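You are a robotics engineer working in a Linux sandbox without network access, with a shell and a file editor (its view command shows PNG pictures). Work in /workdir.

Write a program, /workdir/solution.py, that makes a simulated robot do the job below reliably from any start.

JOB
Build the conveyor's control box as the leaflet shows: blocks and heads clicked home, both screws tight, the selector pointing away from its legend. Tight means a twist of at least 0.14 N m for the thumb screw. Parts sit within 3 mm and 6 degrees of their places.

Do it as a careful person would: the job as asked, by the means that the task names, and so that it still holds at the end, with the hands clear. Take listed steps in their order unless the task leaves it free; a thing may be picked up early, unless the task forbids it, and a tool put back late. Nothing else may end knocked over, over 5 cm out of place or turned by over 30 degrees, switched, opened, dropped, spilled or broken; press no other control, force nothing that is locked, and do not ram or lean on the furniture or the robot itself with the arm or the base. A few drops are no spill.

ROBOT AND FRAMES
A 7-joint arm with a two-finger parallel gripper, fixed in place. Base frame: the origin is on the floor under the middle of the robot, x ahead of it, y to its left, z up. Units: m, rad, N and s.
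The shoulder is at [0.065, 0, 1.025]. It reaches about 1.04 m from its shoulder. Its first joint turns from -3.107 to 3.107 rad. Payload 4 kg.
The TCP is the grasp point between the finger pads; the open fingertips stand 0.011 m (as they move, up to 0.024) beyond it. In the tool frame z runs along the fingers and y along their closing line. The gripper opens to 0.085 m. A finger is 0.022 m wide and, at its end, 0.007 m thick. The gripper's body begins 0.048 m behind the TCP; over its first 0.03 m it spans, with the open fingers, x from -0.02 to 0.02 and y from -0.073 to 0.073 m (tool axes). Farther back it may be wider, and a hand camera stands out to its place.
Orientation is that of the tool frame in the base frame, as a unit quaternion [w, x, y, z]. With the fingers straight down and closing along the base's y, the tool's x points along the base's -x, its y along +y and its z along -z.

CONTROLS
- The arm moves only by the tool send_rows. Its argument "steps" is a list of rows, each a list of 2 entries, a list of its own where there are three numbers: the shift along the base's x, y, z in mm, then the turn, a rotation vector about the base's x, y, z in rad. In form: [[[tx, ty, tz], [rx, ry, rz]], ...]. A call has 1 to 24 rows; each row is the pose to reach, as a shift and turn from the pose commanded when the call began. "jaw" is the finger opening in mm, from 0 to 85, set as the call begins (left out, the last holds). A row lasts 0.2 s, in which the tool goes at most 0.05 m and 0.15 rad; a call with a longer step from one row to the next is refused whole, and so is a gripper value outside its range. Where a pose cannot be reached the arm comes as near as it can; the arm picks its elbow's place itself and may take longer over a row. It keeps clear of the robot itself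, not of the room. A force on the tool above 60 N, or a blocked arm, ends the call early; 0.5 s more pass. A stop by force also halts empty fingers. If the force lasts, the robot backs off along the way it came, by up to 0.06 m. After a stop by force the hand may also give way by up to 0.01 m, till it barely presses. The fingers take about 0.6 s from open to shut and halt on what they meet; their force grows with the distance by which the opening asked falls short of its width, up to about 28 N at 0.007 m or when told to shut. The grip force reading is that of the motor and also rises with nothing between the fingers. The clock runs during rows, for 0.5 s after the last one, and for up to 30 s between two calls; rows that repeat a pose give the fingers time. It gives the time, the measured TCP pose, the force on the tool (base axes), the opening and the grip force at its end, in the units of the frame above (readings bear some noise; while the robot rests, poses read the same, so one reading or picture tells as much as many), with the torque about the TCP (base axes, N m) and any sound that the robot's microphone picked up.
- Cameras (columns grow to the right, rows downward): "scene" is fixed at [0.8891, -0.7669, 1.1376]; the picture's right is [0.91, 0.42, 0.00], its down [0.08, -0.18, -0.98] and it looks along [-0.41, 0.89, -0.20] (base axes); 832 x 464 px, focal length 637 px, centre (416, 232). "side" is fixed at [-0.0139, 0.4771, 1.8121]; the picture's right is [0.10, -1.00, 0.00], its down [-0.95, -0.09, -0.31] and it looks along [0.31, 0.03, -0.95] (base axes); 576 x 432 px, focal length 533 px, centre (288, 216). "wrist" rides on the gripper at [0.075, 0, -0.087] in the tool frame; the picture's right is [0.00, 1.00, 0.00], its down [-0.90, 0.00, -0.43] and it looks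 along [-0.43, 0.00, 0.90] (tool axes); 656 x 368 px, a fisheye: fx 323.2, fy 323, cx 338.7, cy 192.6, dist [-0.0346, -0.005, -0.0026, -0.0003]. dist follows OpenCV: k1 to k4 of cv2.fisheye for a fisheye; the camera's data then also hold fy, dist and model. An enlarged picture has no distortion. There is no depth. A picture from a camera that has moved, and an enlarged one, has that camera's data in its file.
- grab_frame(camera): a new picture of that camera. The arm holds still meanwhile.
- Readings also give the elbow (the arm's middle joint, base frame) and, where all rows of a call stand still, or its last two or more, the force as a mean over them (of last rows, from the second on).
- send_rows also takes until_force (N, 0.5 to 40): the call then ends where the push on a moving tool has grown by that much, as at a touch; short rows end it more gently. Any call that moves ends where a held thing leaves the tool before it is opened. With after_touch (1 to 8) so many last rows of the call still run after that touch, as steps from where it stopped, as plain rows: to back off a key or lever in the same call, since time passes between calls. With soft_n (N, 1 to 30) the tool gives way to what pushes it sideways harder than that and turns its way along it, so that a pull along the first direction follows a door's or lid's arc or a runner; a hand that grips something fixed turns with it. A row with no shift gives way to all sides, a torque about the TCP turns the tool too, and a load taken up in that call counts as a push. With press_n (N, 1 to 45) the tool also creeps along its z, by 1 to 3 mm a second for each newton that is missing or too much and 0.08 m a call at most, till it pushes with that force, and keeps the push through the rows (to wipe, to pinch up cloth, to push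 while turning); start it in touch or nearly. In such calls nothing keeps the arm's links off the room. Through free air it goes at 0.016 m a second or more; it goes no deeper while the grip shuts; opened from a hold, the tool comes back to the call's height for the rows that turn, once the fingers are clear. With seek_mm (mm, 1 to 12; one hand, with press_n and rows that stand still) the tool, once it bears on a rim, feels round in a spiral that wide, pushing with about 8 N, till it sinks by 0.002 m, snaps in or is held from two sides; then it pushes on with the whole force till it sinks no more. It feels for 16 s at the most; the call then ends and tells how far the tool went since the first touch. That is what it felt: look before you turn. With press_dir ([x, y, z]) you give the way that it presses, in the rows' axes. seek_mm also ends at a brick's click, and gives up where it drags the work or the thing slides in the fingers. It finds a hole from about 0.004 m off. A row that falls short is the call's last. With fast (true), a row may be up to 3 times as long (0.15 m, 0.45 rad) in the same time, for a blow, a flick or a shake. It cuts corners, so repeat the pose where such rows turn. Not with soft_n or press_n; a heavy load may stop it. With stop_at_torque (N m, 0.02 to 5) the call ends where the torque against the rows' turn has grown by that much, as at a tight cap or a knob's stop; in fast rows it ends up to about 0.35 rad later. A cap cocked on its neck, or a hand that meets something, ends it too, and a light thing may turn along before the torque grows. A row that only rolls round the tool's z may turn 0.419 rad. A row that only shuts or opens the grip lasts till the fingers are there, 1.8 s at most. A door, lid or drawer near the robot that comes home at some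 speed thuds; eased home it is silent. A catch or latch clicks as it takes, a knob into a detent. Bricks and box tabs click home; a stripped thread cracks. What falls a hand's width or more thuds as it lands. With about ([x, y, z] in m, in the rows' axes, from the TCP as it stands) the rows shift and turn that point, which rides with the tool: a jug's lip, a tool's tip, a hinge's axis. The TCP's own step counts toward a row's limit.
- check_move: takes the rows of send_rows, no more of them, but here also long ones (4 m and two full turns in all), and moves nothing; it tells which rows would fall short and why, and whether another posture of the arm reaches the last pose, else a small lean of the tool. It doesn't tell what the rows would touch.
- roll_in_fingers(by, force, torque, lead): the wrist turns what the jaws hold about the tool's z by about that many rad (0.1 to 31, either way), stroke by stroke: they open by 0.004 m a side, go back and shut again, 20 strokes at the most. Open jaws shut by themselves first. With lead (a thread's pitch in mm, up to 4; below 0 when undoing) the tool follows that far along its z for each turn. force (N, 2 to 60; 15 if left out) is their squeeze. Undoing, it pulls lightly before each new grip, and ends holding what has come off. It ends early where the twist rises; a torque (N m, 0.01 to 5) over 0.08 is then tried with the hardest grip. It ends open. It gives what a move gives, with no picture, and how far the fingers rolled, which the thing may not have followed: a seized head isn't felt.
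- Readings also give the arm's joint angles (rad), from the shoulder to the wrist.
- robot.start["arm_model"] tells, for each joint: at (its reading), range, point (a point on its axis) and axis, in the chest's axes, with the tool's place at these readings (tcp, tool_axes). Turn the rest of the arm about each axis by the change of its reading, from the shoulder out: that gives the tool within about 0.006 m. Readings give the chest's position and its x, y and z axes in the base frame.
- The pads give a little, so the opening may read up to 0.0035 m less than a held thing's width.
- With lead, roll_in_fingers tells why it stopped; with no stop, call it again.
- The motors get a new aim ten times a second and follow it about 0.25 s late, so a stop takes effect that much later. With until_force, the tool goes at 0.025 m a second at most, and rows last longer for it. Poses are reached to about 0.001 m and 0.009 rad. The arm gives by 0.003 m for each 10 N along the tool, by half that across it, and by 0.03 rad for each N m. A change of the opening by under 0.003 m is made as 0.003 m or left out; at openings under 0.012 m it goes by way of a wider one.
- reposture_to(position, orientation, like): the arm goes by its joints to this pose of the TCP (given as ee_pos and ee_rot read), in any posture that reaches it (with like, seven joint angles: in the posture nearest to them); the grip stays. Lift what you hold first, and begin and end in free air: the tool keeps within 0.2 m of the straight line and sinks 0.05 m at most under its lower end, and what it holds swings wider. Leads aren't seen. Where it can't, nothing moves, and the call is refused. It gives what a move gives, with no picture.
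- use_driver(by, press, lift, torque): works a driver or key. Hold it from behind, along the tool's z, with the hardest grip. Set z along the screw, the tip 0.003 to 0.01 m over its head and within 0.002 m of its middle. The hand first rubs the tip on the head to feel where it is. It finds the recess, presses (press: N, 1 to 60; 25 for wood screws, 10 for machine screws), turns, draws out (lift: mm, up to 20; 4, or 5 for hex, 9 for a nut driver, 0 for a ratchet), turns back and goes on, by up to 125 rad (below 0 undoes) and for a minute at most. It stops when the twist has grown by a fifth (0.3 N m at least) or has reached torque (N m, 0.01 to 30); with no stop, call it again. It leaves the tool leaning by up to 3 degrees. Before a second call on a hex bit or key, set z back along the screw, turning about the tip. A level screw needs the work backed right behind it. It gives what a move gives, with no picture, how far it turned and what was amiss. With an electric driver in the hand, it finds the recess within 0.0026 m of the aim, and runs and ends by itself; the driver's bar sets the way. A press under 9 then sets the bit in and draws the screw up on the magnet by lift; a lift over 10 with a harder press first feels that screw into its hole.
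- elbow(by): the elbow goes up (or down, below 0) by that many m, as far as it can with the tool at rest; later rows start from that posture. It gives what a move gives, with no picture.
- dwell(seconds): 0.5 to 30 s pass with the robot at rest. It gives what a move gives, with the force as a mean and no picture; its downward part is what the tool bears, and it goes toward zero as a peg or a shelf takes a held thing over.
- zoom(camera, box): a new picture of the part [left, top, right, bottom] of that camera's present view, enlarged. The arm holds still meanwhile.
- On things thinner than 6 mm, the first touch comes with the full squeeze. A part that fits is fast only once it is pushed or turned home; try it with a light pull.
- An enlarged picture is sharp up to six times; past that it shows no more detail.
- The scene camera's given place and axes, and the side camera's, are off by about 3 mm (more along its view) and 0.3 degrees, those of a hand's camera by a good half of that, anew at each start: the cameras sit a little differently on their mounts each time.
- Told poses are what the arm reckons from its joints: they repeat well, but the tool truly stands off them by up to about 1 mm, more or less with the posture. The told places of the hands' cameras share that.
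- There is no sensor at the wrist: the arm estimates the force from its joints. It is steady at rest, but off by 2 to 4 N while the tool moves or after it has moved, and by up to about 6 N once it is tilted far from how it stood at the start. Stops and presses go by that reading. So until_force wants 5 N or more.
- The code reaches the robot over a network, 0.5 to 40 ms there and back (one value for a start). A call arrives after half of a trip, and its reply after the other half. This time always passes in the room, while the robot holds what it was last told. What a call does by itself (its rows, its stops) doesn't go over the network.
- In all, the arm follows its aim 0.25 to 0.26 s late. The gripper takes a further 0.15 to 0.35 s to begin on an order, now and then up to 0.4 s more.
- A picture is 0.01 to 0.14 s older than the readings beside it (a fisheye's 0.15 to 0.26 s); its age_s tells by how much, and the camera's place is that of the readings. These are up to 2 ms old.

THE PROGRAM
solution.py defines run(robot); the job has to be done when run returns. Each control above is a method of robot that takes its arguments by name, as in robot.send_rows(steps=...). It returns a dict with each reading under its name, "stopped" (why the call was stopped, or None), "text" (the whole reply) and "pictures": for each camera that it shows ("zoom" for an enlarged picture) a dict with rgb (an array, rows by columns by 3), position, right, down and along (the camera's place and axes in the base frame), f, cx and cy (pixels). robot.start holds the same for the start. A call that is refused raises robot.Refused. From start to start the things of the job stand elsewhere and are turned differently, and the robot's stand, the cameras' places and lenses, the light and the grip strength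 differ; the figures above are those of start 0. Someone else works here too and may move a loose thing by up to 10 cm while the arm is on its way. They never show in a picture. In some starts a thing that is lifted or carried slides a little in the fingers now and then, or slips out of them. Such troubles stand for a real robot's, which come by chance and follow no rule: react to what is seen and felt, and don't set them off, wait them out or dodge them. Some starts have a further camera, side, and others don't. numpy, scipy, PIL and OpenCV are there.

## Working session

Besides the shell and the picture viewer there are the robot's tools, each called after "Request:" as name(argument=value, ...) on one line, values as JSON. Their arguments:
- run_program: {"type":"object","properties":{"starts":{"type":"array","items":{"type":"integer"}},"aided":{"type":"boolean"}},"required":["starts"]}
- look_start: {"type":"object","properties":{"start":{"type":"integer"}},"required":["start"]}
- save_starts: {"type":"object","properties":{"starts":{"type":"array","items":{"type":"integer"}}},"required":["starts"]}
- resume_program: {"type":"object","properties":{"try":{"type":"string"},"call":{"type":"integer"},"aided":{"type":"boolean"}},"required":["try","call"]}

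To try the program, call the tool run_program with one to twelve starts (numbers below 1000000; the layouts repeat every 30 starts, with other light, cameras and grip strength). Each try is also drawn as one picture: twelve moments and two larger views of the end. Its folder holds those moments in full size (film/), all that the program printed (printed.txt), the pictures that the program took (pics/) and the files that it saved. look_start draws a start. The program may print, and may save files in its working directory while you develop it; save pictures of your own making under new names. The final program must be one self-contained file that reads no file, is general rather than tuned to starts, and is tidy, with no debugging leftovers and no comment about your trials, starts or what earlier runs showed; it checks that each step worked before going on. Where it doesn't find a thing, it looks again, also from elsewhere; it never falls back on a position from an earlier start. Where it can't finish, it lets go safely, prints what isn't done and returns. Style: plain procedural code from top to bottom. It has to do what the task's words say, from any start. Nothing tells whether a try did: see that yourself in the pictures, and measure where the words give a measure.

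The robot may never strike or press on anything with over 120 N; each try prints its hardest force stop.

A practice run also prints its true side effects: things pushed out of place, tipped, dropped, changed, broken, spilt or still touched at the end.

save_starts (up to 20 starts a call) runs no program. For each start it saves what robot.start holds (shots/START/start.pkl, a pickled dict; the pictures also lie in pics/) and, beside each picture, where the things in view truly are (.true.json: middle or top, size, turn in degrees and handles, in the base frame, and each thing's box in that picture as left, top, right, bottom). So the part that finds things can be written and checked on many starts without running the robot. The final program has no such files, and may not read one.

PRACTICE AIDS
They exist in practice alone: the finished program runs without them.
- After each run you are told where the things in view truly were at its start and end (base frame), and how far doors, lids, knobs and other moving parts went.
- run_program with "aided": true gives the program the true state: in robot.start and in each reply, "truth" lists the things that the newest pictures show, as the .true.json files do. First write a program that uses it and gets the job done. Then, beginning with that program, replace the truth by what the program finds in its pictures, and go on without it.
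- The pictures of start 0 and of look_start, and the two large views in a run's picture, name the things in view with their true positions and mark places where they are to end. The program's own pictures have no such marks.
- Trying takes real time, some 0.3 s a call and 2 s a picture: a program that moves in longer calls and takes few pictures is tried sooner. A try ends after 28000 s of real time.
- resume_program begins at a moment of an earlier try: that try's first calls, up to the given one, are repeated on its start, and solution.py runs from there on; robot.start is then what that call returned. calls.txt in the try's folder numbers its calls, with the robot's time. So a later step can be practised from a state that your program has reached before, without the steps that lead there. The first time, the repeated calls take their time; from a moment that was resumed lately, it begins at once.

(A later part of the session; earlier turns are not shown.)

```bash
cd /workdir; sed -n 1,620p solution.py
```

```text
"""Builds the conveyor's control box: blocks, cover, thumb screws, legend plates, heads.

The hand camera finds every thing by fitting a small solid model to its pictures. Each part is
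picked, measured in the fingers, set on its place under force control and looked at again.
A pose is a 4 x 4 matrix in the base frame; units are m, rad and N, shapes are given in mm.
"""
from functools import lru_cache
from itertools import combinations, islice, product

import cv2
import numpy as np
from scipy.linalg import block_diag
from scipy.optimize import least_squares
from scipy.spatial import cKDTree
from scipy.spatial.transform import Rotation

MM = 0.001
X, Y, Z = np.eye(3)
DOWN = np.diag([-1.0, 1.0, -1.0])
SHOULDER = np.array([0.06, 0.0, 1.025])
UPPER_ARM, FOREARM, HAND_LENGTH = 0.4208, 0.3143, 0.3095

# What the program knows: the robot, its last reading, the table, the things seen, what is held.
state = {}


# ---------------------------------------------------------------- poses

def pose(R=np.eye(3), p=(0, 0, 0)):
    T = np.eye(4)
    T[:3, :3], T[:3, 3] = R, p
    return T


def turn(vector):
    return cv2.Rodrigues(np.asarray(vector, float))[0]


def turn_of(R):
    return Rotation.from_matrix(R).as_rotvec()


def inverse(T):
    return pose(T[:3, :3].T, -T[:3, :3].T @ T[:3, 3])


def carry(T, points):
    return np.asarray(points, float) @ T[:3, :3].T + T[:3, 3]


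def shifted(T, shift):
    return pose(T[:3, :3], T[:3, 3] + shift)


def turned_about(T, R, point):
    return pose(R @ T[:3, :3], R @ (T[:3, 3] - point) + point)


def length(v):
    return np.linalg.norm(v, axis=-1)


def unit(v):
    return v / np.maximum(length(v), 1e-12)[..., None]


def wrap(angle):
    return (angle + np.pi) % (2 * np.pi) - np.pi


def angle_between(a, b):
    return np.arctan2(length(np.cross(a, b)), a @ b)


def swing(a, b):
    """The rotation vector of the shortest turn from direction a to direction b."""
    axis = np.cross(a, b)
    return (unit(axis) if length(axis) > 1e-9 else X) * angle_between(a, b)


def bearing(point):
    return np.arctan2(point[1] - SHOULDER[1], point[0] - SHOULDER[0])


def span_of(point):
    return length((point - SHOULDER)[..., :2])


def outward(point):
    return unit((point - SHOULDER) * (1, 1, 0))


# ---------------------------------------------------------------- shapes

# Colours of pixels and solids. KNOWN pixels belong to a thing found before, BLIND ones tell
# nothing; a METAL solid mirrors what is around it.
GREY, DARK, GREEN, RED, BLUE, YELLOW, WOOD, METAL, MAT, KNOWN, BLIND = range(11)
ARC = np.linspace(0, 2 * np.pi, 33)
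CUBE = np.array([(x, y, z) for x in (-1, 1) for y in (-1, 1) for z in (-1, 1)], float)


def frame(x, y, z):
    """A level rectangle as a closed line."""
    return np.array([(x[i], y[j], z) for i, j in ((0, 0), (1, 0), (1, 1), (0, 1), (0, 0))]) * MM


def ring(radius, z, x=0.0, y=0.0):
    return np.stack([x + radius * np.cos(ARC), y + radius * np.sin(ARC), z + 0 * ARC], 1) * MM


def box(colour, x, y, z, sharp=True):
    """A solid box; the edges of a sharp one can be fitted to a picture."""
    low, high = np.array([x, y, z], float).T * MM
    middle, half = (low + high) / 2, (high - low) / 2
    lines = [frame(x, y, z[0]), frame(x, y, z[1])]
    lines += [np.array([(a, b, z[0]), (a, b, z[1])]) * MM for a in x for b in y]
    return dict(colour=colour, middle=middle, half=half, round=False, sharp=sharp,
                corners=middle + CUBE * half, lines=lines if sharp else [])


def rod(colour, radius, z, x=0.0, y=0.0, sharp=True):
    """A solid upright cylinder."""
    lines = [ring(radius, z[0], x, y), ring(radius, z[1], x, y)]
    return dict(colour=colour, middle=np.array([x, y, (z[0] + z[1]) / 2]) * MM, round=True,
                half=np.array([radius, radius, (z[1] - z[0]) / 2]) * MM, sharp=sharp,
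                corners=np.vstack([line[:-1:2] for line in lines]), lines=lines if sharp else [])


def around(half, middle=0.0):
    return middle - half, middle + half


def along_line(line, spacing):
    """Evenly spaced points of a line, and its direction at each."""
    steps = np.diff(line, axis=0)
    gone = np.r_[0, np.cumsum(length(steps))]
    count = max(1, round(gone[-1] / spacing))
    at = (np.arange(count) + 0.5) / count * gone[-1]
    index = np.searchsorted(gone, at) - 1
    direction = unit(steps)[index]
    return line[index] + direction * (at - gone[index])[:, None], direction


def ticks(half, step):
    count = max(1, round(2 * half / step))
    return ((np.arange(count) + 0.5) / count * 2 - 1) * half


def faces(solid, step):
    """Points spread over a solid's surface, and at each the normal times the area it stands for."""
    half, points, areas = solid['half'], [], []
    for axis in (2,) if solid['round'] else (0, 1, 2):
        for side in (-1, 1):
            grid = [[side * half[i]] if i == axis else ticks(half[i], step) for i in range(3)]
            face = np.stack(np.meshgrid(*grid), -1).reshape(-1, 3)
            area = 4 * half.prod() / half[axis]
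            if solid['round']:
                face, area = face[length(face[:, :2]) < half[0]], area * np.pi / 4
            points.append(face)
            areas.append(np.tile(side * np.eye(3)[axis] * area / len(face), (len(face), 1)))
    if solid['round']:
        angle, z = (a.ravel() for a in np.meshgrid(ticks(np.pi, min(step / half[0], 0.8)),
                                                   ticks(half[2], step)))
        normal = np.stack([np.cos(angle), np.sin(angle), 0 * z], 1)
        points.append(normal * half[0] + np.outer(z, Z))
        areas.append(normal * 4 * np.pi * half[0] * half[2] / len(z))
    return np.vstack(points) + solid['middle'], np.vstack(areas)


def distance(solids, points):
    """How far each point lies outside the solids (below zero: inside)."""
    result = np.full(len(points), np.inf)
    for solid in solids:
        local = points - solid['middle']
        beyond = np.abs(local) - solid['half']
        if solid['round']:
            beyond = np.stack([length(local[:, :2]) - solid['half'][0], beyond[:, 2]], 1)
        result = np.minimum(result, length(np.maximum(beyond, 0)) + np.minimum(beyond.max(1), 0))
    return result


def skin(solids, step):
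    """The outer surface of some solids: points, their areas as normals, their colours."""
    parts = [faces(solid, step) for solid in solids]
    colours = np.concatenate([[s['colour']] * len(part[0]) for s, part in zip(solids, parts)])
    points, areas = (np.vstack(part) for part in zip(*parts))
    outer = distance(solids, points + unit(areas) * 0.5 * MM) > 0
    return points[outer], areas[outer], np.uint8(colours[outer])


def shape(colours, solids, marks=(), rests=(), turns=1, spacing=1.0, count=1, grips=()):
    """A thing's model: the colours it is found by, its solids, painted marks, the ways it lies
    other than upright (rotation vectors in degrees), how often it repeats in a turn about its z
    (0: it is round), the spacing of its edge points, how many of it there are, and its grips
    (the point between the fingertips, the closing line and the width)."""
    lines = [line for solid in solids for line in solid['lines']] + list(marks)
    samples = [along_line(line, spacing * MM) for line in lines]
    corners = np.vstack([solid['corners'] for solid in solids])
    middle = (corners.min(0) + corners.max(0)) / 2
    points = np.vstack([s[0] for s in samples])
    return dict(colours=colours, solids=solids, corners=corners, middle=middle, turns=turns,
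                radius=length(corners - middle).max(), spacing=spacing * MM, count=count,
                lines=lines, points=points, directions=np.vstack([s[1] for s in samples]),
                skin=skin(solids, 3 * spacing * MM),
                cloud=np.vstack([corners, points[::2], skin(solids, (2 * spacing + 1) * MM)[0]]),
                rests=[turn(np.radians(rest)) for rest in [(0, 0, 0)] + list(rests)],
                grips=[(np.array(at) * MM, line, width * MM) for at, line, width in grips])


def round_grips(z, width):
    return [((0, 0, z), turn(Z * angle) @ X, width) for angle in np.arange(12) * np.pi / 12]


def block_shape(colour, plunger, count):
    solids = [box(colour, around(5.7), around(17.7), (0, 28))]
    solids += [rod(METAL, 3, (28, 28.5), y=y) for y in ((-12, 0, 12), (-12, 12))[plunger]]
    if plunger:
        solids.append(rod(GREY if colour == GREY else DARK, 3, (28, 32.7)))
    rests = [(0, 90, 0), (90, 0, 0)] + [(180, 0, 0)] * (not plunger)
    return shape([colour], solids, rests=rests, turns=2, count=count,
                 grips=[((0, 0, 17), Y, 35.8), ((0, 0, 17), X, 11.8)])


def plate_shape(colour):
    bars = [((-20, 20), (-29, -14.4)), ((-20, 20), (14.4, 18)),
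            ((-20, -14.4), around(14.4)), ((14.4, 20), around(14.4))]
    marks = box(colour, around(19.9), (-28.9, 17.9), (0, 3.8))['lines']
    marks += [frame(around(14.4), around(14.4), z) for z in (0, 2.7)]
    grips = [((0, -5.5, 5.5), Y, 47), ((0, -5.5, 5.5), X, 40), ((0, -21.7, 5.5), Y, 14.6),
             ((0, 16.2, 5.5), Y, 3.6), ((-17.2, 0, 5.5), X, 5.6), ((17.2, 0, 5.5), X, 5.6)]
    return shape([colour], [box(colour, x, y, (0, 3.8), sharp=False) for x, y in bars], marks,
                 spacing=0.9, grips=grips)


def head_shape(colours, top, marks, rests, turns=0, hold=(19.5, 32.9)):
    solids = [rod(DARK, 10.5, (0, 13)), rod(METAL, 16.4, (13, 22.4))] + top
    return shape(colours, solids, marks, rests, turns, spacing=1.1, grips=round_grips(*hold))


POCKETS = [(-59, 'green block'), (-37, 'lamp block'), (-11, 'green block'), (11, 'green block'),
           (37, 'red block'), (59, 'red block'), (80, 'terminal block')]
POSTS = (-97, 97)
BOSSES = [(-48, 'green plate', 'button head'), (0, 'white plate', 'selector head'),
          (48, 'yellow plate', 'mushroom head')]
BLOCK_COLOURS = {'green block': GREEN, 'lamp block': GREY, 'red block': RED,
                 'terminal block': BLUE}

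SHAPES = {
    'leaflet': shape([GREY], [box(GREY, around(210), (0, 300), (-4, 0))], spacing=6),
    'leaflet foot': shape([], [box(GREY, around(215), (0, 210), (0, 30))], spacing=6),
    'base': shape(
        [GREY],
        [box(GREY, around(140), around(42), (0, 7.8), sharp=False),
         box(GREY, around(110.2), around(30.2), (8, 10.8))]
        + [box(BLOCK_COLOURS[kind], around(5, x), around(16), (11, 12.4), sharp=False)
           for x, kind in POCKETS]
        + [box(GREY, around(104), y, (11, 20), sharp=False) for y in ((-26, -24), (24, 26))]
        + [box(GREY, around(5.9, x), around(5.9), (11, 62)) for x in POSTS],
        [frame(around(139), around(41.1), 8)]
        + [frame(around(5, x), around(16), 12.4) for x, _ in POCKETS], spacing=2,
        grips=[((x, 0, 48), line, 11.8) for x in POSTS for line in (X, Y)]),
    'cover': shape(
        [GREY],
        [box(DARK, (110, 132), around(9), (16, 34), sharp=False),
         box(GREY, around(109.9), around(29.8), (0, 53.9))]
        + [box(GREY, around(14, x), around(14), (54, 58.2)) for x, _, _ in BOSSES]
        + [rod(METAL, 11, (58.2, 58.3), x, sharp=False) for x, _, _ in BOSSES],
        [ring(10.9, 58.3, x) for x, _, _ in BOSSES] + [ring(2.8, 53.9, x) for x in POSTS],
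        spacing=2.5, grips=[((0, 0, 34), Y, 59.8)]),
    'green block': block_shape(GREEN, True, 3),
    'red block': block_shape(RED, True, 2),
    'lamp block': block_shape(GREY, True, 1),
    'terminal block': block_shape(BLUE, False, 1),
    'screw': shape([GREY], [rod(METAL, 2.47, (0, 12)), rod(METAL, 6, (12, 16)),
                            rod(METAL, 9.1, (16, 27.9))],
                   rests=[(0, 90, 0), (0, 180, 0)], turns=0, spacing=0.7, count=2,
                   grips=round_grips(22, 18.2)),
    'green plate': plate_shape(GREEN),
    'white plate': plate_shape(GREY),
    'yellow plate': plate_shape(YELLOW),
    'button head': head_shape([GREEN, GREY], [rod(GREEN, 12.5, (22.4, 27))], [ring(15, 24)],
                              [(0, 80, 0), (0, 180, 0)]),
    'selector head': head_shape([GREY], [rod(DARK, 13.5, (22.4, 27.5)),
                                         box(DARK, around(4.4), around(15.7), (28, 41.4)),
                                         box(GREY, around(1.3), (2, 15.2), (41.9, 42))],
                                [ring(15, 24)],
                                [(0, 115, 0), (0, -115, 0), (90, 0, 0), (-90, 0, 0)], turns=1),
    'mushroom head': head_shape([RED], [rod(RED, 9, (22.4, 32), sharp=False),
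                                        rod(RED, 19.05, (32, 39.7)),
                                        rod(RED, 13, (39.7, 45), sharp=False)], [],
                                [(0, 82, 0), (0, 180, 0)], hold=(35.5, 38.1)),
    'drilled rack': shape(
        [WOOD], [box(WOOD, around(122), around(28), (0, 20))], turns=2, spacing=3),
    'slotted rack': shape(
        [WOOD], [box(WOOD, around(100), around(34), (0, 5))]
        + [box(WOOD, around(2, x), (-26, 14), (5, 16)) for x in np.linspace(-82.5, 82.5, 6)],
        spacing=2),
}
SHAPES['leaflet']['rests'] = [turn(X * np.pi / 3)]


def add_to_base(kind, shift):
    """Makes a mounted part one with the base. The edges to fit are those of the base and its
    blocks at first, and the cover's once that is on."""
    base, part = SHAPES['base'], SHAPES[kind]
    solids = base['solids'] + [dict(s, middle=s['middle'] + shift, corners=s['corners'] + shift)
                               for s in part['solids']]
    lines, grips = base['lines'], base['grips']
    if kind.endswith('block'):
        lines = lines + [line + shift for line in part['lines']]
    if kind == 'cover':
        lines = [line + shift for line in part['lines']]
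        grips = [(shift + at + X * x, line, width)
                 for at, line, width in part['grips'] for x in (-0.07, 0, 0.07)]
    whole = shape([GREY], [dict(s, lines=[], sharp=False) for s in solids], lines, spacing=2)
    SHAPES['base'] = dict(whole, grips=grips)


def tip_depth(opening):
    """How far the fingertips stand beyond the TCP at an opening."""
    return np.sqrt(0.05715 ** 2 - (opening / 2 - 0.0053) ** 2) - 0.0325


@lru_cache(64)
def hand_solids(opening):
    """The gripper at an opening, in the tool frame."""
    h, t = opening / 2 / MM, tip_depth(opening) / MM
    finger = [(around(11), (h, h + 7), (t - 37.5, t)),
              (around(7.5), (h + 7, h + 14), (t - 40, t - 6.5)),
              (around(19.5), (max(h - 4, 4), h + 16), (t - 56, t - 38)),
              (around(14), (h + 16, h + 32), (t - 60, t - 42)),
              (around(19.5), (8, 62 + h / 4), (-100, t - 56))]
    solids = [box(DARK, x, side, z, sharp=False)
              for x, y, z in finger for side in (y, (-y[1], -y[0]))]
    return solids + [box(DARK, around(20), around(38), (-100, -48), sharp=False)]


HAND_REST = [rod(DARK, 40, (-160, -95)), rod(DARK, 47, (-360, -160)),
             box(DARK, (-57, -35), around(16), (-122, -80)),
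             box(DARK, (40, 100), around(15), (-125, -82)),
             box(DARK, (30, 78), around(46), (-168, -138))]
REST_CORNERS = np.vstack([solid['corners'] for solid in HAND_REST])
HAND_CORNERS = np.vstack([solid['corners'] for solid in HAND_REST + hand_solids(0.06)])

# ---------------------------------------------------------------- pictures

def view_of(picture):
    """A picture with its camera's pose (x right, y down, z along) and lens."""
    axes = np.array([picture[name] for name in ('right', 'down', 'along')], float).T
    u, _, v = np.linalg.svd(axes)
    told = pose(u @ v, picture['position'])
    return dict(rgb=picture['rgb'], told=told, camera=told,
                focal=np.array([picture['f'], picture.get('fy', picture['f'])]),
                centre=np.array([picture['cx'], picture['cy']]) - 0.5,
                dist=picture['dist'] if picture.get('model') == 'fisheye' else None)


def bent(view, angle):
    return angle * (1 + sum(k * angle ** (2 * i + 2) for i, k in enumerate(view['dist'])))


def project(view, points):
    local = (points - view['camera'][:3, 3]) @ view['camera'][:3, :3]
    across, depth = local[..., :2], local[..., 2:]
    if view['dist'] is None:
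        return across / np.maximum(depth, 1e-3) * view['focal'] + view['centre']
    angle = np.arctan2(length(across)[..., None], depth)
    return unit(across) * bent(view, np.minimum(angle, 1.6)) * view['focal'] + view['centre']


def ray(view, pixel):
    across = (np.asarray(pixel, float) - view['centre']) / view['focal']
    if view['dist'] is None:
        return view['camera'][:3, :3] @ unit(np.r_[across, 1])
    angle = length(across)
    for _ in range(6):
        angle += length(across) - bent(view, angle)
    return view['camera'][:3, :3] @ np.r_[unit(across) * np.sin(angle), np.cos(angle)]


def at_height(view, pixel, z):
    eye, direction = view['camera'][:3, 3], ray(view, pixel)
    return eye + direction * (z - eye[2]) / min(direction[2], -0.05)


def in_picture(view, pixels, margin=0):
    size = np.array(view['rgb'].shape[1::-1])
    return ((pixels >= margin) & (pixels <= size - 1 - margin)).all(-1)


def sample(image, pixels, how=cv2.INTER_LINEAR, outside=0):
    maps = pixels.astype(np.float32)
    return cv2.remap(image, maps[..., 0], maps[..., 1], how, borderValue=outside)


def teal(rgb):
    """Where a picture shows the table's mat, under any colour cast."""
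    hue, saturation, value = cv2.split(cv2.cvtColor(cv2.blur(rgb, (3, 3)), cv2.COLOR_RGB2HSV))
    return (hue > 73) & (hue < 100) & (saturation > 50) & (saturation < 150) & (value > 35)


def despeckled(mask):
    return cv2.morphologyEx(np.uint8(mask), cv2.MORPH_OPEN, np.ones((3, 3), np.uint8))


def find_table(views):
    """The mat's rectangle: a pose with x away from the robot and y along it, and half its size."""
    cell = 0.01
    axis = np.arange(-1.5, 1.5, cell)
    grid = np.stack(np.meshgrid(axis, axis, [state['z']]), -1)[:, :, 0]
    mat = np.zeros(grid.shape[:2], np.uint8)
    for view in views:
        mat |= sample(teal(view['rgb']).astype(np.uint8), project(view, grid), cv2.INTER_NEAREST)
    outlines = cv2.findContours(despeckled(mat), cv2.RETR_EXTERNAL, cv2.CHAIN_APPROX_SIMPLE)[0]
    if not outlines:
        return None
    middle, size, degrees = cv2.minAreaRect(max(outlines, key=cv2.contourArea))
    middle = np.r_[np.array(middle) * cell + axis[0], state['z']]
    R = turn(Z * np.radians(degrees + (90 if size[0] > size[1] else 0)))
    if R[:, 0] @ (middle - SHOULDER) < 0:
        R = turn(Z * np.pi) @ R
    return pose(R, middle), np.sort(size) * cell / 2


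# ---------------------------------------------------------------- fitting a shape's edges

def hidden(solids, T, eye, points, swell):
    """Which points lie behind the solids (swollen by so much) as seen from the eye."""
    back = inverse(T)
    start = carry(back, points)
    way = carry(back, eye) - start
    way[np.abs(way) < 1e-9] = 1e-9
    result = np.zeros(len(points), bool)
    for solid in solids:
        half, origin = solid['half'] + swell, start - solid['middle']
        if half.min() <= 0:
            continue
        one, two = (-half - origin) / way, (half - origin) / way
        enter, leave = np.minimum(one, two).max(1), np.maximum(one, two).min(1)
        if solid['round']:
            a, b = (way[:, :2] ** 2).sum(1), (way[:, :2] * origin[:, :2]).sum(1)
            root = b ** 2 - a * ((origin[:, :2] ** 2).sum(1) - half[0] ** 2)
            width = np.sqrt(np.maximum(root, 0))
            enter, leave = np.maximum(enter, (-b - width) / a), np.minimum(leave, (-b + width) / a)
        result |= (enter < leave) & (leave > 0) & (enter < 1)
    return result


def visible_edges(kind, T, view, others):
    """Points on the shape's edges and outlines that the view shows, with the edges' directions."""
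    model, eye = SHAPES[kind], view['camera'][:3, 3]
    points, directions = [model['points']], [model['directions']]
    for solid in model['solids']:
        to_eye = (carry(inverse(T), eye) - solid['middle']) * (1, 1, 0)
        if solid['round'] and solid['sharp'] and length(to_eye) > 1.5 * solid['half'][0]:
            for side in (-1, 1):
                angle = side * np.arccos(solid['half'][0] / length(to_eye))
                spot = solid['middle'] + turn(Z * angle) @ unit(to_eye) * solid['half'][0]
                line = along_line(spot + np.outer((-1, 1), Z) * solid['half'][2], model['spacing'])
                points.append(line[0])
                directions.append(line[1])
    points, directions = carry(T, np.vstack(points)), np.vstack(directions) @ T[:3, :3].T
    keep = in_picture(view, project(view, points), 4)
    keep &= length(np.cross(directions, unit(points - eye))) > 0.25
    points, directions = points[keep], directions[keep]
    keep = ~hidden(model['solids'], T, eye, points, -0.15 * MM)
    for solids, place in [(hand_solids(view['gap']), view['tool'])] + list(others):
        keep &= ~hidden(solids, place, eye, points, 0.1 * MM)
    return points[keep], directions[keep]


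def edge_offsets(view, points, directions, reach):
    """For edge points: the way across the edge, how far that way the picture's edge lies, how
    strong it is (0 to 1) and the size of a pixel there."""
    if 'smooth' not in view:
        level = cv2.GaussianBlur(np.sqrt(view['rgb'] * np.float32(255)), (0, 0), 1.0)
        grey = level.mean(2, keepdims=True)
        view['smooth'] = grey + 2.5 * (level - grey)
    across = unit(np.cross(directions, points - view['camera'][:3, 3]))
    pixels = project(view, points)
    step = project(view, points + across * MM) - pixels
    pixel = MM / length(step)
    slide = unit(project(view, points + directions * MM) - pixels)
    spread = np.maximum(reach / pixel, 1.2)[:, None]
    count = int(min(2.5 * spread.max(), 80)) + 2
    offsets = np.arange(-count, count + 1.0)
    line = pixels[:, None] + unit(step)[:, None] * offsets[:, None]
    profile = sum(sample(view['smooth'], line + k * slide[:, None]) for k in (-1.5, 0, 1.5)) / 3
    slope = length(profile[:, 2:] - profile[:, :-2]) / 2
    slope *= in_picture(view, line, 4)[:, 1:-1]
    before, here, after = slope[:, :-2], slope[:, 1:-1], slope[:, 2:]
    strength = here ** 2 / (here ** 2 + 3.5 ** 2) * (here >= before) * (here > after)
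    liking = strength * here ** 0.5 * np.exp(-0.5 * (offsets[2:-2] / spread) ** 2)
    rows, best = np.arange(len(points)), liking.argmax(1)
    a, b, c = before[rows, best], here[rows, best], after[rows, best]
    found = offsets[2:-2][best] + np.clip(0.5 * (c - a) / np.maximum(2 * b - a - c, 1e-6), -1, 1)
    return across, found * pixel, strength[rows, best], pixel


def edge_equations(kind, T, view, reach, others):
    """Edge points, their across directions, offsets and weights, and how well each one fits."""
    points, directions = visible_edges(kind, T, view, others)
    if len(points) == 0:
        return points, points, np.zeros(0), np.zeros(0), np.zeros(0)
    across, offset, strength, pixel = edge_offsets(view, points, directions, reach)
    scale = np.maximum(reach, 1.2 * pixel)
    weight = strength / (1 + (offset / scale) ** 2) ** 2 / (scale + MM) ** 2
    fits = strength * np.exp(-0.5 * (offset / np.maximum(0.3 * MM, 0.8 * pixel)) ** 2)
    return points, across, offset, weight, fits


def nudged(T, twist, point):
    return shifted(turned_about(T, turn(twist[3:]), point), twist[:3])


FREE = np.array([0.03, 0.03, 0.03, 1, 1, 1])
LYING = np.array([0.03, 0.03, 0.0002, 0.002, 0.002, 1])
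POSE_ERROR = 0.35 * MM


def fit(kind, T, views, give=FREE, reach=2 * MM, others=(), axes=np.eye(3)):
    """Moves a pose till the shape's edges lie on the pictures' edges. give is how far it may go
    along and about the axes. As the arm's told poses err, the shape may slip a little in each view
    but the last. Returns the pose and the share of the edges that was found."""
    model, start, slips = SHAPES[kind], T, np.zeros((len(views), 3))
    basis = np.kron(np.eye(2), axes)
    stiffness = block_diag(basis @ np.diag(1 / give ** 2) @ basis.T,
                           np.eye(slips.size - 3) / POSE_ERROR ** 2)
    for scale in np.r_[np.geomspace(reach, 0.3 * MM, 8), 0.3 * MM, 0.3 * MM]:
        middle = carry(T, model['middle'])
        gone = np.r_[middle - carry(start, model['middle']),
                     turn_of(T[:3, :3] @ start[:3, :3].T), slips[:-1].ravel()]
        parts = [edge_equations(kind, shifted(T, slip), view, scale, others)
                 for view, slip in zip(views, slips)]
        points, across, offset, weight, fits = (np.concatenate(part) for part in zip(*parts))
        if len(points) < 15:
            return start, 0.0
        rows = np.hstack([across, np.cross(points - middle, across),
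                          block_diag(*(part[1] for part in parts))[:, :-3]])
        normal = rows.T @ (rows * weight[:, None]) + stiffness
        step = np.linalg.solve(normal, rows.T @ (weight * offset) - stiffness @ gone)
        if model['turns'] == 0:
            step[3:6] -= T[:3, 2] * (step[3:6] @ T[:3, 2])
        T = nudged(T, step[:6], middle)
        slips[:-1] = np.clip(slips[:-1] + step[6:].reshape(-1, 3), -2 * MM, 2 * MM)
    return T, float(fits.mean())


def best_fit(fits):
    return max(fits, key=lambda result: result[1])


def fit_mount(base, views, shifts, reach):
    """The base's pose and the camera's error on its mount, from views of it from several sides."""
    marks, sights = SHAPES['base']['points'][::25], []
    for view in views:
        fits = [fit('base', base @ pose(p=(x * MM, y * MM, 0)), [view],
                    FREE * (1, 1, 0.1, 0.01, 0.01, 1), reach) for x, y in product(shifts, shifts)]
        points = carry(best_fit(fits)[0], marks)
        shown = in_picture(view, project(view, points))
        sights.append((view['told'], marks[shown], carry(inverse(view['camera']), points[shown])))

    def poses(x):
        return (nudged(base, np.r_[x[:3], 0, 0, x[3]], base[:3, 3]),
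                pose(turn(np.r_[x[7:], 0]), x[4:7]))

    def misses(x):
        T, error = poses(x)
        rays = [np.cross(unit(seen), carry(inverse(told @ error) @ T, points)).ravel()
                for told, points, seen in sights]
        return np.concatenate(rays + [0.5 * x[4:7], 0.3 * x[7:]]) / MM
    base, error = poses(least_squares(misses, np.zeros(9), loss='soft_l1', f_scale=0.5).x)
    for view in views:
        view['camera'] = view['told'] @ error
    return base, error



# ---------------------------------------------------------------- finding things by their colours

# How much a pixel's label (column) speaks for a solid of some colour (row) in front of it.
EVIDENCE = np.array([
    # grey dark green  red  blue yellow wood metal  mat known blind
    [1.0, 0.4, -0.3, -0.6, -0.4, -0.6, -0.3, 0, -0.8, -0.1, 0],
    [0.6, 1.2, -0.3, -0.6, -0.3, -0.6, -0.3, 0, -0.6, -0.1, 0],
    [0.1, 0.1, 1.3, -0.6, -0.6, -0.3, -0.6, 0, -1.0, -0.1, 0],
    [0.1, 0.1, -0.6, 1.3, -0.6, -0.6, 0.0, 0, -1.0, -0.1, 0],
    [0.1, 0.1, -0.6, -0.6, 1.3, -0.6, -0.6, 0, -1.0, -0.1, 0],
    [0.0, 0.0, 0.0, -0.6, -0.6, 1.3, 0.0, 0, -1.0, -0.1, 0],
    [-0.2, 0.3, -0.3, 0.0, -0.6, 0.2, 1.0, 0, -1.0, -0.1, 0],
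    [0.3, 0.3, 0.0, 0.0, 0.0, 0.0, 0.0, 0, 0.0, -0.1, 0]], np.float32)
DICE = np.random.default_rng(0)


def colour_labels(rgb):
    """Each pixel's colour class, judged against the mat's colour so that the light cancels."""
    mat = teal(rgb)
    if mat.mean() > 0.1 or 'mat colour' not in state:
        state['mat colour'] = np.median(rgb[mat], 0)
    level = np.log((cv2.GaussianBlur(np.float32(rgb), (0, 0), 0.7) + 8) / (state['mat colour'] + 8))
    red, blue = level[..., 0] - level[..., 1], level[..., 2] - level[..., 1]
    hue = np.degrees(np.arctan2(blue, red - 0.33))
    vivid = np.hypot(red - 0.33, blue) > 0.17
    return np.select(
        [blue > 0.17, vivid & (np.abs(hue) < 17), vivid & (hue < 0) & (hue > -70),
         (blue < -0.2) & (hue > -105), (blue < -0.14) & (hue <= -105),
         level.mean(2) < -1.0, red > 0.17],
        [BLUE, RED, WOOD, YELLOW, GREEN, DARK, GREY], MAT).astype(np.uint8)


def silhouette(chart, solids, T, swell):
    mask = np.zeros(chart['labels'].shape, np.uint8)
    for solid in solids:
        corners = solid['corners'] + (solid['corners'] - solid['middle']) * swell / solid['half']
        pixels = np.clip(project(chart, carry(T, corners)), -9000, 9000)
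        cv2.fillConvexPoly(mask, cv2.convexHull(np.int32(pixels * 4)), 1, shift=2)
    return mask > 0


def chart_of(view):
```

```bash
cd /workdir; sed -n 620,1150p solution.py
```

```text
def chart_of(view):
    """A view as colour labels on a plain pinhole picture, with the hand and the room blanked."""
    fisheye = view['dist'] is not None
    size, focal = ((800, 440), view['focal']) if fisheye else ((328, 328), view['focal'] / 2)
    chart = dict(camera=view['camera'], focal=focal, centre=np.array(size) / 2 - 0.5, dist=None)
    grid = np.stack(np.meshgrid(np.arange(size[0]), np.arange(size[1])), -1)
    local = np.dstack([(grid - chart['centre']) / focal, np.ones(size[::-1])])
    if fisheye:
        pixels = project(view, carry(view['camera'], local))
        labels = sample(colour_labels(view['rgb']), pixels, cv2.INTER_NEAREST, BLIND)
    else:
        chart['centre'] = (view['centre'] - 0.5) / 2
        labels = colour_labels(cv2.resize(view['rgb'], size, interpolation=cv2.INTER_AREA))
    chart['labels'] = labels
    table, half = state['table']
    mat = box(MAT, around(half[0] / MM - 5), around(half[1] / MM - 5), (-1, 0))
    labels[~silhouette(chart, [mat], table, 0) & ~np.isin(labels, (GREEN, RED, YELLOW))] = BLIND
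    labels[silhouette(chart, hand_solids(view['gap']), view['tool'], 2 * MM)] = BLIND
    labels[[0, -1]], labels[:, [0, -1]] = BLIND, BLIND
    return chart


def explain(charts, kind, T):
    """Marks the pixels that a thing accounts for as known."""
    solids = SHAPES[kind]['solids']
    if kind == 'leaflet':
        explain(charts, 'leaflet foot', T @ pose(SHAPES[kind]['rests'][0].T))
    for chart in charts:
        labels = chart['labels']
        for colour in {solid['colour'] for solid in solids}:
            own = [colour, DARK] + ([] if colour == WOOD else [GREY])
            mask = silhouette(chart, [s for s in solids if s['colour'] == colour], T,
                              2 * MM + 0.025 * SHAPES[kind]['radius'])
            labels[mask & (np.isin(labels, own) | ('leaflet' in kind) & (labels < MAT))] = KNOWN


def scores(kind, turns, places, charts):
    """For many poses of a shape, the area in the charts that speaks for each, in square mm."""
    points, areas, colours = SHAPES[kind]['skin']
    middles = places + turns @ SHAPES[kind]['middle']
    normals = np.float32(unit(areas).T)
    upward, total = np.float32(turns[:, 2]) @ normals, 0
    for chart in charts:
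        eye, axes, labels = chart['camera'][:3, 3], chart['camera'][:3, :3], chart['labels']
        sight = np.float32(unit(eye - middles))
        facing_eye = np.maximum(np.einsum('nij,ni->nj', np.float32(turns), sight) @ normals, 0)
        mirrors_room = (colours == METAL) & (2 * facing_eye * upward > sight[:, 2:])
        local = np.float32(axes.T @ turns) @ np.float32(points.T)
        local += np.float32((places - eye) @ axes)[..., None]
        depth = np.maximum(local[:, 2], np.float32(0.01))
        focal, centre = np.float32(chart['focal']), np.float32(chart['centre'] + 0.5)
        u, v = (np.int32(np.clip(local[:, i] / depth * focal[i] + centre[i], 0, size - 1))
                for i, size in enumerate(labels.shape[::-1]))
        evidence = EVIDENCE.take(np.where(mirrors_room, np.uint8(GREY), colours) * (BLIND + 1)
                                 + labels.take(v * labels.shape[1] + u))
        nearness = (eye[2] - state['z']) / (eye[2] - middles[:, 2])
        total = total + (facing_eye * evidence) @ np.float32(length(areas)) * (nearness / MM) ** 2
    return total / len(charts)


def lowered(kind, turns, middles, lifts):
    """Origins of a shape at these turns, over these places, with its bottom at these heights."""
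    model = SHAPES[kind]
    places = middles - turns @ model['middle']
    places[:, 2] = state['z'] + lifts - (turns[:, 2] @ model['corners'].T).min(1)
    return places


def evolve(kind, turns, middles, lifts, charts, loose):
    """Breeds the best pose from first guesses; only loose ones may tilt and leave the table."""
    radius = SHAPES[kind]['radius']
    for scale in np.r_[np.geomspace(1, 0.07, 14 if loose else 8), 0]:
        places = lowered(kind, turns, middles, lifts)
        values = scores(kind, turns, places, charts) * (1 - lifts / 1.5)
        best = np.argsort(-values)[:20]
        if scale == 0:
            return pose(turns[best[0]], places[best[0]]), values[best[0]]
        pick = np.tile(best, 12 if loose else 6)
        noise = DICE.normal(size=(len(pick), 6)) * scale * DICE.uniform(0.3, 1, (len(pick), 1))
        noise[:20] = 0
        spin = noise[:, 3:] * (0.35 * loose, 0.35 * loose, 0.35)
        spin[-20:, 2] += DICE.integers(1, 4, 20) * np.pi / 2
        turns = Rotation.from_rotvec(spin).as_matrix() @ turns[pick]
        middles = middles[pick] + noise[:, :3] * 0.2 * radius
        lifts = np.maximum(lifts[pick] + noise[:, 2] * 0.2 * radius * loose, 0)


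def search(kind, chart, pixel, charts, loose, leanings=()):
    """Poses that explain the blob at a pixel as a thing of this kind, each with its score: one
    for each way it can rest on the table and, if loose, as many that lean or lie on something."""
    model, results, count = SHAPES[kind], [], 400
    eye, sight = chart['camera'][:3, 3], ray(chart, pixel)
    for free in (False, True)[:1 + loose]:
        for rest in model['rests'] + [turn(leaning) for leaning in leanings if free]:
            tilts = DICE.normal(size=(count, 3)) * (0.25 * free, 0.25 * free, 0)
            spins = np.outer(DICE.uniform(0, 2 * np.pi, count), Z)
            turns = (Rotation.from_rotvec(tilts) * Rotation.from_rotvec(spins)).as_matrix() @ rest
            lifts = DICE.uniform(size=count) ** 3 * 0.08 * free
            heights = lowered(kind, turns, np.zeros((count, 3)), lifts) + turns @ model['middle']
            middles = eye + np.outer((heights[:, 2] - eye[2]) / sight[2], sight)
            middles += DICE.normal(size=(count, 3)) * 0.3 * model['radius']
            T, value = evolve(kind, turns, middles, lifts, charts, free)
            value *= (0.92 if free else 1) * (1 if T[2, 2] > 0.7 else 0.88)
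            results.append(dict(kind=kind, T=T, score=value))
    return results


def blobs(chart):
    """The unexplained patches of a chart: area in square mm, colour, middle pixel and mask."""
    labels = np.where(chart['labels'] == DARK, GREY, chart['labels'])
    for colour in (GREY, GREEN, RED, BLUE, YELLOW, WOOD):
        _, index, boxes, middles = cv2.connectedComponentsWithStats(despeckled(labels == colour))
        for i in np.flatnonzero(boxes[1:, 4] > 20) + 1:
            spot, eye = at_height(chart, middles[i], state['z']), chart['camera'][:3, 3]
            slant = ray(chart, middles[i]) @ chart['camera'][:3, 2]
            area = boxes[i, 4] * (length(spot - eye) / chart['focal'][0] / MM) ** 2 * slant ** 3
            if area > 70:
                yield area, colour, middles[i], (index, i)


def charts_showing(charts, point, most):
    def worth(chart):
        u, v = np.int32(np.clip(project(chart, point + CUBE * 0.012), 0,
                                np.array(chart['labels'].shape[::-1]) - 1)).T
        return (chart['labels'][v, u] != BLIND).mean() / length(chart['camera'][:3, 3] - point)
    return sorted((chart for chart in charts if worth(chart) > 0), key=worth)[::-1][:most]


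def is_large(kind):
    return SHAPES[kind]['radius'] > 0.06


def middle_of(thing):
    return carry(thing['T'], SHAPES[thing['kind']]['middle'])


def recognise(views, known, kinds):
    """Finds things of the given kinds among what the known things leave unexplained."""
    charts, found, rivals = [chart_of(view) for view in views], [], []
    for thing in known:
        explain(charts, thing['kind'], thing['T'])
    for _ in range(80):
        patches = [(blob, chart) for chart in charts for blob in blobs(chart)]
        if not patches:
            break
        (area, colour, pixel, (index, i)), chart = max(patches, key=lambda patch: patch[0][0])
        spot, large = at_height(chart, pixel, state['z'] + 0.015), area > 3500
        taken = {thing['kind']: thing['T'] for thing in known + found if is_large(thing['kind'])}
        loose = not large and any(distance(SHAPES[kind]['solids'], carry(inverse(T), [spot])) < 0.04
                                  for kind, T in taken.items())
        near = charts_showing(charts, spot, 6 if large else 4) or [chart]
        results = [result for kind in kinds
                   if colour in SHAPES[kind]['colours'] and is_large(kind) == large
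                   for result in search(kind, chart, pixel, near, loose)]
        results.sort(key=lambda result: result['score'])
        best = [result for result in results if result['kind'] not in taken][-1:]
        if best and best[0]['score'] > max(120, 0.15 * area):
            found += best
            rivals.append({result['kind']: result for result in results})
            explain(charts, best[0]['kind'], best[0]['T'])
        if (chart['labels'][index == i] < MAT).mean() > 0.7:
            chart['labels'][index == i] = KNOWN
    # There is one of each large thing: two of them change names if both together fit better so.
    for i, j in combinations([i for i, thing in enumerate(found) if is_large(thing['kind'])], 2):
        one, two = rivals[i].get(found[j]['kind']), rivals[j].get(found[i]['kind'])
        if one and two and one['score'] + two['score'] > found[i]['score'] + found[j]['score']:
            found[i], found[j] = one, two
    return found

# ---------------------------------------------------------------- the arm

STILL = [[0, 0, 0], [0, 0, 0]]


class Mishap(Exception):
    """A step went otherwise than planned and has to be begun again."""


def call(control, **arguments):
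    """Uses one of the robot's controls and keeps its readings."""
    try:
        reply = getattr(state['robot'], control)(**arguments)
    except state['robot'].Refused as refusal:
        raise Mishap(f'{control} was refused: {refusal}')
    if 'ee_pos' in reply:
        state.update(reading=reply, aim=None)
    heard = ' '.join(line for line in reply['text'].splitlines() if line.startswith('heard'))
    state['snaps'] += 'snap' in heard
    state['pops'] += 'pop' in heard
    return reply


def tool():
    w, x, y, z = state['reading']['ee_rot']
    return pose(Rotation.from_quat([x, y, z, w]).as_matrix(), state['reading']['ee_pos'])


def gap():
    return state['reading']['finger_gap']


def joints():
    return state['reading']['joint angles']


def wrist_of(T):
    return T[:3, 3] - HAND_LENGTH * T[:3, 2]


def lean_of(T):
    return swing(-Z, T[:3, 2])


def roll_of(T):
    """The last joint's angle, roughly; it is zero with the camera facing away from the robot."""
    level = turn(-lean_of(T)) @ T[:3, 0]
    return wrap(np.arctan2(level[1], level[0]) - bearing(wrist_of(T)))


def tool_pose(position, lean, roll):
    wrist = position + HAND_LENGTH * turn(lean) @ Z
    return pose(turn(lean) @ turn(Z * (bearing(wrist) + roll + np.pi)) @ DOWN, position)


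def posture(T):
    """Joint angles for a tool pose with the elbow above the line from shoulder to wrist."""
    arm, heading = wrist_of(T) - SHOULDER, bearing(wrist_of(T))
    span = np.clip(length(arm), 0.2, UPPER_ARM + FOREARM - 1e-4)
    bend = np.arccos((span ** 2 - UPPER_ARM ** 2 - FOREARM ** 2) / (2 * UPPER_ARM * FOREARM))
    lift = angle_between(Z, arm) - np.arcsin(FOREARM * np.sin(bend) / span)
    local = (turn(Z * heading) @ turn(Y * (lift + bend))).T @ T[:3, :3]
    spin, nod = np.arctan2(local[1, 2], local[0, 2]), angle_between(Z, local[:, 2])
    last = (turn(Z * spin) @ turn(Y * nod)).T @ local[:, 0]
    return np.array([heading, lift, 0, bend, -spin, nod, np.arctan2(last[1], -last[0])])


def overhang(T):
    """How far the hand stands out over the table's far edge and left end, where the walls are."""
    table, half = state['table']
    beyond = carry(inverse(table) @ T, HAND_CORNERS)[:, :2].max(0) - half - 0.005
    return table[:3, :2] @ np.maximum(beyond, 0)


def reachable(T, span=0.722):
    """Whether the arm reaches a pose with the elbow up, the wrist bent down, no joint at an end
    and the hand off the walls."""
    if not 0.27 < length(wrist_of(T) - SHOULDER) < span or span_of(wrist_of(T)) < 0.14:
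        return False
    roll, (spin, nod, last) = roll_of(T), posture(T)[4:]
    return (nod < 1.97 and np.sin(nod) * np.cos(spin) > 0.15
            and max(abs(roll), abs(roll + wrap(last - roll))) < 2.95 and not overhang(T).any())


def drawn_in(T, span=0.722):
    """The pose moved level as far as it takes to come within reach and off the walls."""
    wrist = wrist_of(T)
    most = np.sqrt(max(span ** 2 - (wrist[2] - SHOULDER[2]) ** 2, 0.01))
    T = shifted(T, -outward(wrist) * max(0, span_of(wrist) - most))
    return shifted(T, -overhang(T))


def follow(path, rest=0, **options):
    """Sends poses as rows, with some rows at rest at the end; returns the last reply. The rows
    count from between the last aim and the measured pose, which takes out half of its error."""
    path = list(path) + [path[-1]] * rest
    origin = tool() if state['aim'] is None else straight(state['aim'], tool())(0.5)
    for first in range(0, len(path), 24):
        rows = [[((T[:3, 3] - origin[:3, 3]) / MM).tolist(),
                 turn_of(T[:3, :3] @ origin[:3, :3].T).tolist()] for T in path[first:first + 24]]
        reply = call('send_rows', steps=rows, **options)
        if reply['stopped']:
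            return reply
        origin = path[first:first + 24][-1]
    if (apart(origin, tool()) < (2 * MM, 0.02)).all():
        state['aim'] = origin
    return reply


def paced(curve, step=0.04, angle=0.13):
    """Poses along curve(0..1), one for each row, with a gentle start and end."""
    fine = np.linspace(0, 1, 25)
    poses = [curve(s) for s in fine]
    cost = [max(length(b[:3, 3] - a[:3, 3]) / step,
                length(turn_of(b[:3, :3] @ a[:3, :3].T)) / angle, 1e-6)
            for a, b in zip(poses, poses[1:])]
    gone = np.r_[0, np.cumsum(cost)]
    rows = np.ones(int(np.ceil(gone[-1] + (gone[-1] > 0.5))))
    rows[[0, -1]] = 0.5
    return [curve(s) for s in np.interp(np.cumsum(rows) / rows.sum() * gone[-1], gone, fine)]


def straight(a, b):
    rotation = turn_of(b[:3, :3] @ a[:3, :3].T)
    return lambda s: pose(turn(rotation * s) @ a[:3, :3], a[:3, 3] + s * (b[:3, 3] - a[:3, 3]))


def sweep(a, b):
    """A line between two poses that skirts the robot and keeps the last joint inside its range."""
    rolls = np.array([roll_of(a), roll_of(b)])
    if abs(rolls[0]) > 2.6 and rolls[0] * joints()[6] < 0:
        rolls[0] -= 2 * np.pi * np.sign(rolls[0])
    leans = [turn(-Z * bearing(T[:3, 3])) @ lean_of(T) for T in (a, b)]
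    points = np.array([a[:3, 3], b[:3, 3]])
    least = min(span_of(points).min(), 0.4)

    def curve(s):
        point, lean, roll = (one + s * (two - one) for one, two in (points, leans, rolls))
        return tool_pose(point + outward(point) * max(0, least - span_of(point)),
                         turn(Z * bearing(point)) @ lean, roll)
    return curve


def apart(a, b):
    """The distance and the angle between two poses."""
    return np.array([length(a[:3, 3] - b[:3, 3]), length(turn_of(a[:3, :3] @ b[:3, :3].T))])


def move(path, rest=1, **options):
    """Follows poses through free air."""
    reply = follow(path, rest, **options)
    if reply['stopped']:
        raise Mishap(reply['stopped'])


def settle(T, tolerance=0.45 * MM):
    """Goes the short way to a pose, and again till the readings agree with it."""
    for _ in range(4):
        if (apart(tool(), T) < (tolerance, 0.008)).all():
            break
        move(paced(straight(tool(), T), 0.02, 0.08))


def rise(height):
    """Goes straight up, as far as the arm reaches, till the TCP is that high over the table."""
    top = drawn_in(shifted(tool(), Z * max(0, state['z'] + height - tool()[2, 3])))
    follow(paced(straight(tool(), top), 0.025), 1)


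def reposture(T):
    x, y, z, w = Rotation.from_matrix(T[:3, :3]).as_quat().tolist()
    call('reposture_to', position=T[:3, 3].tolist(), orientation=[w, x, y, z],
         like=posture(T).tolist())


def aimed(eye, target, side):
    """The tool pose that has the camera at eye, the target clear of the fingers and y near side."""
    sight = unit(target - eye)
    y = unit(side - (side @ sight) * sight)
    R = np.stack([np.cross(y, sight), y, sight], 1) @ turn(Y * 0.27)
    return pose(R, eye - R @ state['mount'][:3, 3])


def hand_view(picture):
    view = view_of(picture)
    view.update(camera=view['told'] @ state['mount_error'], tool=tool(), gap=gap())
    return view


def glance():
    return hand_view(call('grab_frame', camera='wrist')['pictures']['wrist'])


def close_up(points):
    """An enlarged picture of the part of the hand camera's view that holds the points."""
    lens = dict(state['lens'], camera=tool() @ state['mount'] @ state['mount_error'])
    pixels, size = project(lens, points), np.array(lens['rgb'].shape[1::-1])
    half = np.clip(np.ptp(pixels, axis=0).max() / 2, 60, size.min() / 2 - 1)
    middle = np.clip((pixels.min(0) + pixels.max(0)) / 2, half, size - half)
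    corners = np.r_[middle - half, middle + half].astype(int).tolist()
    return hand_view(call('zoom', camera='wrist', box=corners)['pictures']['zoom'])



# ---------------------------------------------------------------- moving among the things

SPARE = 8 * MM  # The hand's body and camera keep this much more distance than its fingers.


def things_but(*skip):
    return [thing for thing in state['things'] if not any(thing is other for other in skip)]


def large_ones(things):
    return [thing for thing in things if is_large(thing['kind'])]


def cloud_of(things):
    """Points on the surfaces of some things, but for those that are likely mere reflections."""
    return np.vstack([np.zeros((0, 3))] + [carry(thing['T'], SHAPES[thing['kind']]['cloud'])
                                           for thing in things if not thing.get('doubtful')])


def screens_of(things, point):
    """The solids and poses of the things that may stand in front of a point."""
    return [(SHAPES[thing['kind']]['solids'], thing['T']) for thing in things
            if length(middle_of(thing) - point) < SHAPES[thing['kind']]['radius'] + 0.14]


def bottom_of(kind, T):
    return carry(T, SHAPES[kind]['corners'])[:, 2].min()


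def hand_bottom(T, opening):
    """The height of the hand's lowest point."""
    corners = np.vstack([solid['corners'] for solid in hand_solids(round(opening, 3))])
    return min(carry(T, corners)[:, 2].min(), carry(T, REST_CORNERS)[:, 2].min() - SPARE)


def hand_room(T, opening, cloud):
    """The distance from the hand to the nearest of some points, up to 0.03."""
    local = carry(inverse(T), cloud)
    local = local[(length(local[:, :2]) < 0.14) & (local[:, 2] < 0.055)]
    near = local[(np.abs(local[:, 0]) < 0.05) & (local[:, 2] > -0.13)]
    return min(distance(hand_solids(round(opening, 3)), near).min(initial=0.03),
               distance(HAND_REST, local[local[:, 2] < -0.04]).min(initial=1) - SPARE)


def thing_room(kind, T, cloud):
    """The distance from a thing to the nearest of some points, up to 0.03."""
    model, local = SHAPES[kind], carry(inverse(T), cloud)
    near = local[length(local - model['middle']) < model['radius'] + 0.03]
    return distance(model['solids'], near).min(initial=0.03)


def passes(T, opening, cloud, floor):
    """Whether the hand, and what it holds, is well clear of the things and above a height."""
    held = state['held']
    if held and (bottom_of(held['kind'], T @ held['H']) < floor
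                 or thing_room(held['kind'], T @ held['H'], cloud) < 0.01):
        return False
    return hand_bottom(T, opening) > floor and hand_room(T, opening, cloud) > 0.01


def go(legs, opening):
    """Follows curves at their paces, then brings the elbow back up if it has sagged."""
    path = [T for curve, step in legs for T in paced(curve, step) + [curve(1)]]
    move(path, 0, **({} if opening is None else {'jaw': opening / MM}))
    if abs(joints()[2]) > 0.6:
        call('elbow', by=0.3)


def travel(goal, opening=None):
    """Goes up as far as the things on the way demand, across and down to a pose."""
    start, cloud, width = tool(), cloud_of(state['things']), max(gap(), opening or 0)
    curve, height = sweep(start, goal), state['z']
    floor = state['z'] + (0.07 if (apart(start, goal) > (0.03, 0.4)).any() else 0)

    def lifted(s):
        T = curve(s)
        return drawn_in(shifted(T, Z * max(0, height - T[2, 3])), 0.726)

    def piece(first, last):
        return lambda s: lifted(first + s * (last - first))
    for s in np.linspace(0, 1, 2 * len(paced(curve)) + 1):
        while height < state['z'] + 0.4 and not passes(lifted(s), width, cloud, floor):
            height += 0.005
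    cuts = np.linspace(0, 1, 2 + int(length(lean_of(goal) - lean_of(start)) / 0.65))
    stages = [[(piece(first, last), 0.04)] for first, last in zip(cuts, cuts[1:])]
    stages[0].insert(0, (straight(start, lifted(0)), 0.025))
    stages[-1].append((straight(lifted(1), goal), 0.025))
    for legs in stages:
        go(legs, opening)
    if (apart(tool(), goal) > (0.004, 0.04)).any() or joints()[5] < 0 or abs(joints()[4]) > 2:
        rise(max(height - state['z'], 0.22))
        reposture(drawn_in(shifted(goal, Z * max(0, tool()[2, 3] - goal[2, 3]))))
        move(paced(straight(tool(), goal), 0.025))
    if (apart(tool(), goal) > (0.004, 0.04)).any():
        raise Mishap('the arm fell short of its goal')


# ---------------------------------------------------------------- looking

SURE, GOOD, FAIR = 0.72, 0.6, 0.33  # Shares of a shape's edges that a fit has to find.
UPRIGHT = np.array([0.03, 0.03, 0.002, 0.001, 0.001, 1])


def survey_poses(vary):
    """Two rows of poses that look down on the whole table, shifted at random by up to so much."""
    table, half = state['table']
    poses, shifts = [], sorted(np.arange(-0.4, 0.4, 0.01), key=abs)
    for depth, count, side in ((0.03, 5, 1), (0.33, 6, -1)):
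        for y in np.linspace(-side, side, count) * (half[1] - 0.13):
            eye = carry(table, DICE.uniform(-vary, vary, 3) + (depth - half[0], y, 0.4))
            eyes = [eye + outward(eye) * shift for shift in shifts]
            poses += islice(filter(reachable, (aimed(e, e - Z, table[:3, 0]) for e in eyes)), 1)
    return min(poses, poses[::-1], key=lambda order: apart(order[0], tool())[0])


def flipped(T):
    return T @ pose(turn(Z * np.pi))


def outlined(thing, views):
    """A large thing's pose, fitted to its edges in the survey's pictures."""
    kind, middle = thing['kind'], middle_of(thing)
    give = UPRIGHT * (1, 1, 5 if kind == 'leaflet' else 1, 1, 1, 1)
    reaches = np.array([0.06, 0.02]) * SHAPES[kind]['radius']
    guesses = [turned_about(thing['T'], turn(Z * yaw), middle) for yaw in (-0.08, 0, 0.08)]
    return best_fit(fit(kind, T, views, give, reach) for T, reach in product(guesses, reaches))[0]


def survey(*known):
    """Looks over the whole table and lists anew all that lies on it, but for the known things."""
    views, first = [], not state['things']
    poses = survey_poses(0 if first else 0.05)
    if first:
        rise(poses[0][2, 3] - state['z'])
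        reposture(poses[0])
    for T in poses:
        travel(T, 0.085)
        views.append(glance())
    if first:
        state['table'] = find_table(views)
    kinds = [kind for kind in SHAPES
             if state['left'].get(kind, 1) and all(thing['kind'] != kind for thing in known)]
    things = recognise(views, list(known), kinds)
    for thing in things:
        better = sum(other['kind'] == thing['kind'] and other['score'] > thing['score']
                     for other in things)
        thing['doubtful'] = thing['score'] < 300 and better >= state['left'].get(thing['kind'], 1)
        if is_large(thing['kind']):
            thing['T'] = outlined(thing, views)
    base = state['base']
    for thing in things:
        if thing['kind'] == 'base':
            turned = base and thing['T'][:3, 0] @ base['T'][:3, 0] < 0
            base.update(thing, T=flipped(thing['T']) if turned else thing['T'])
    if not base:
        raise Mishap('the base is not to be seen')
    state['things'] = [base] + [thing for thing in things if thing['kind'] != 'base']
```

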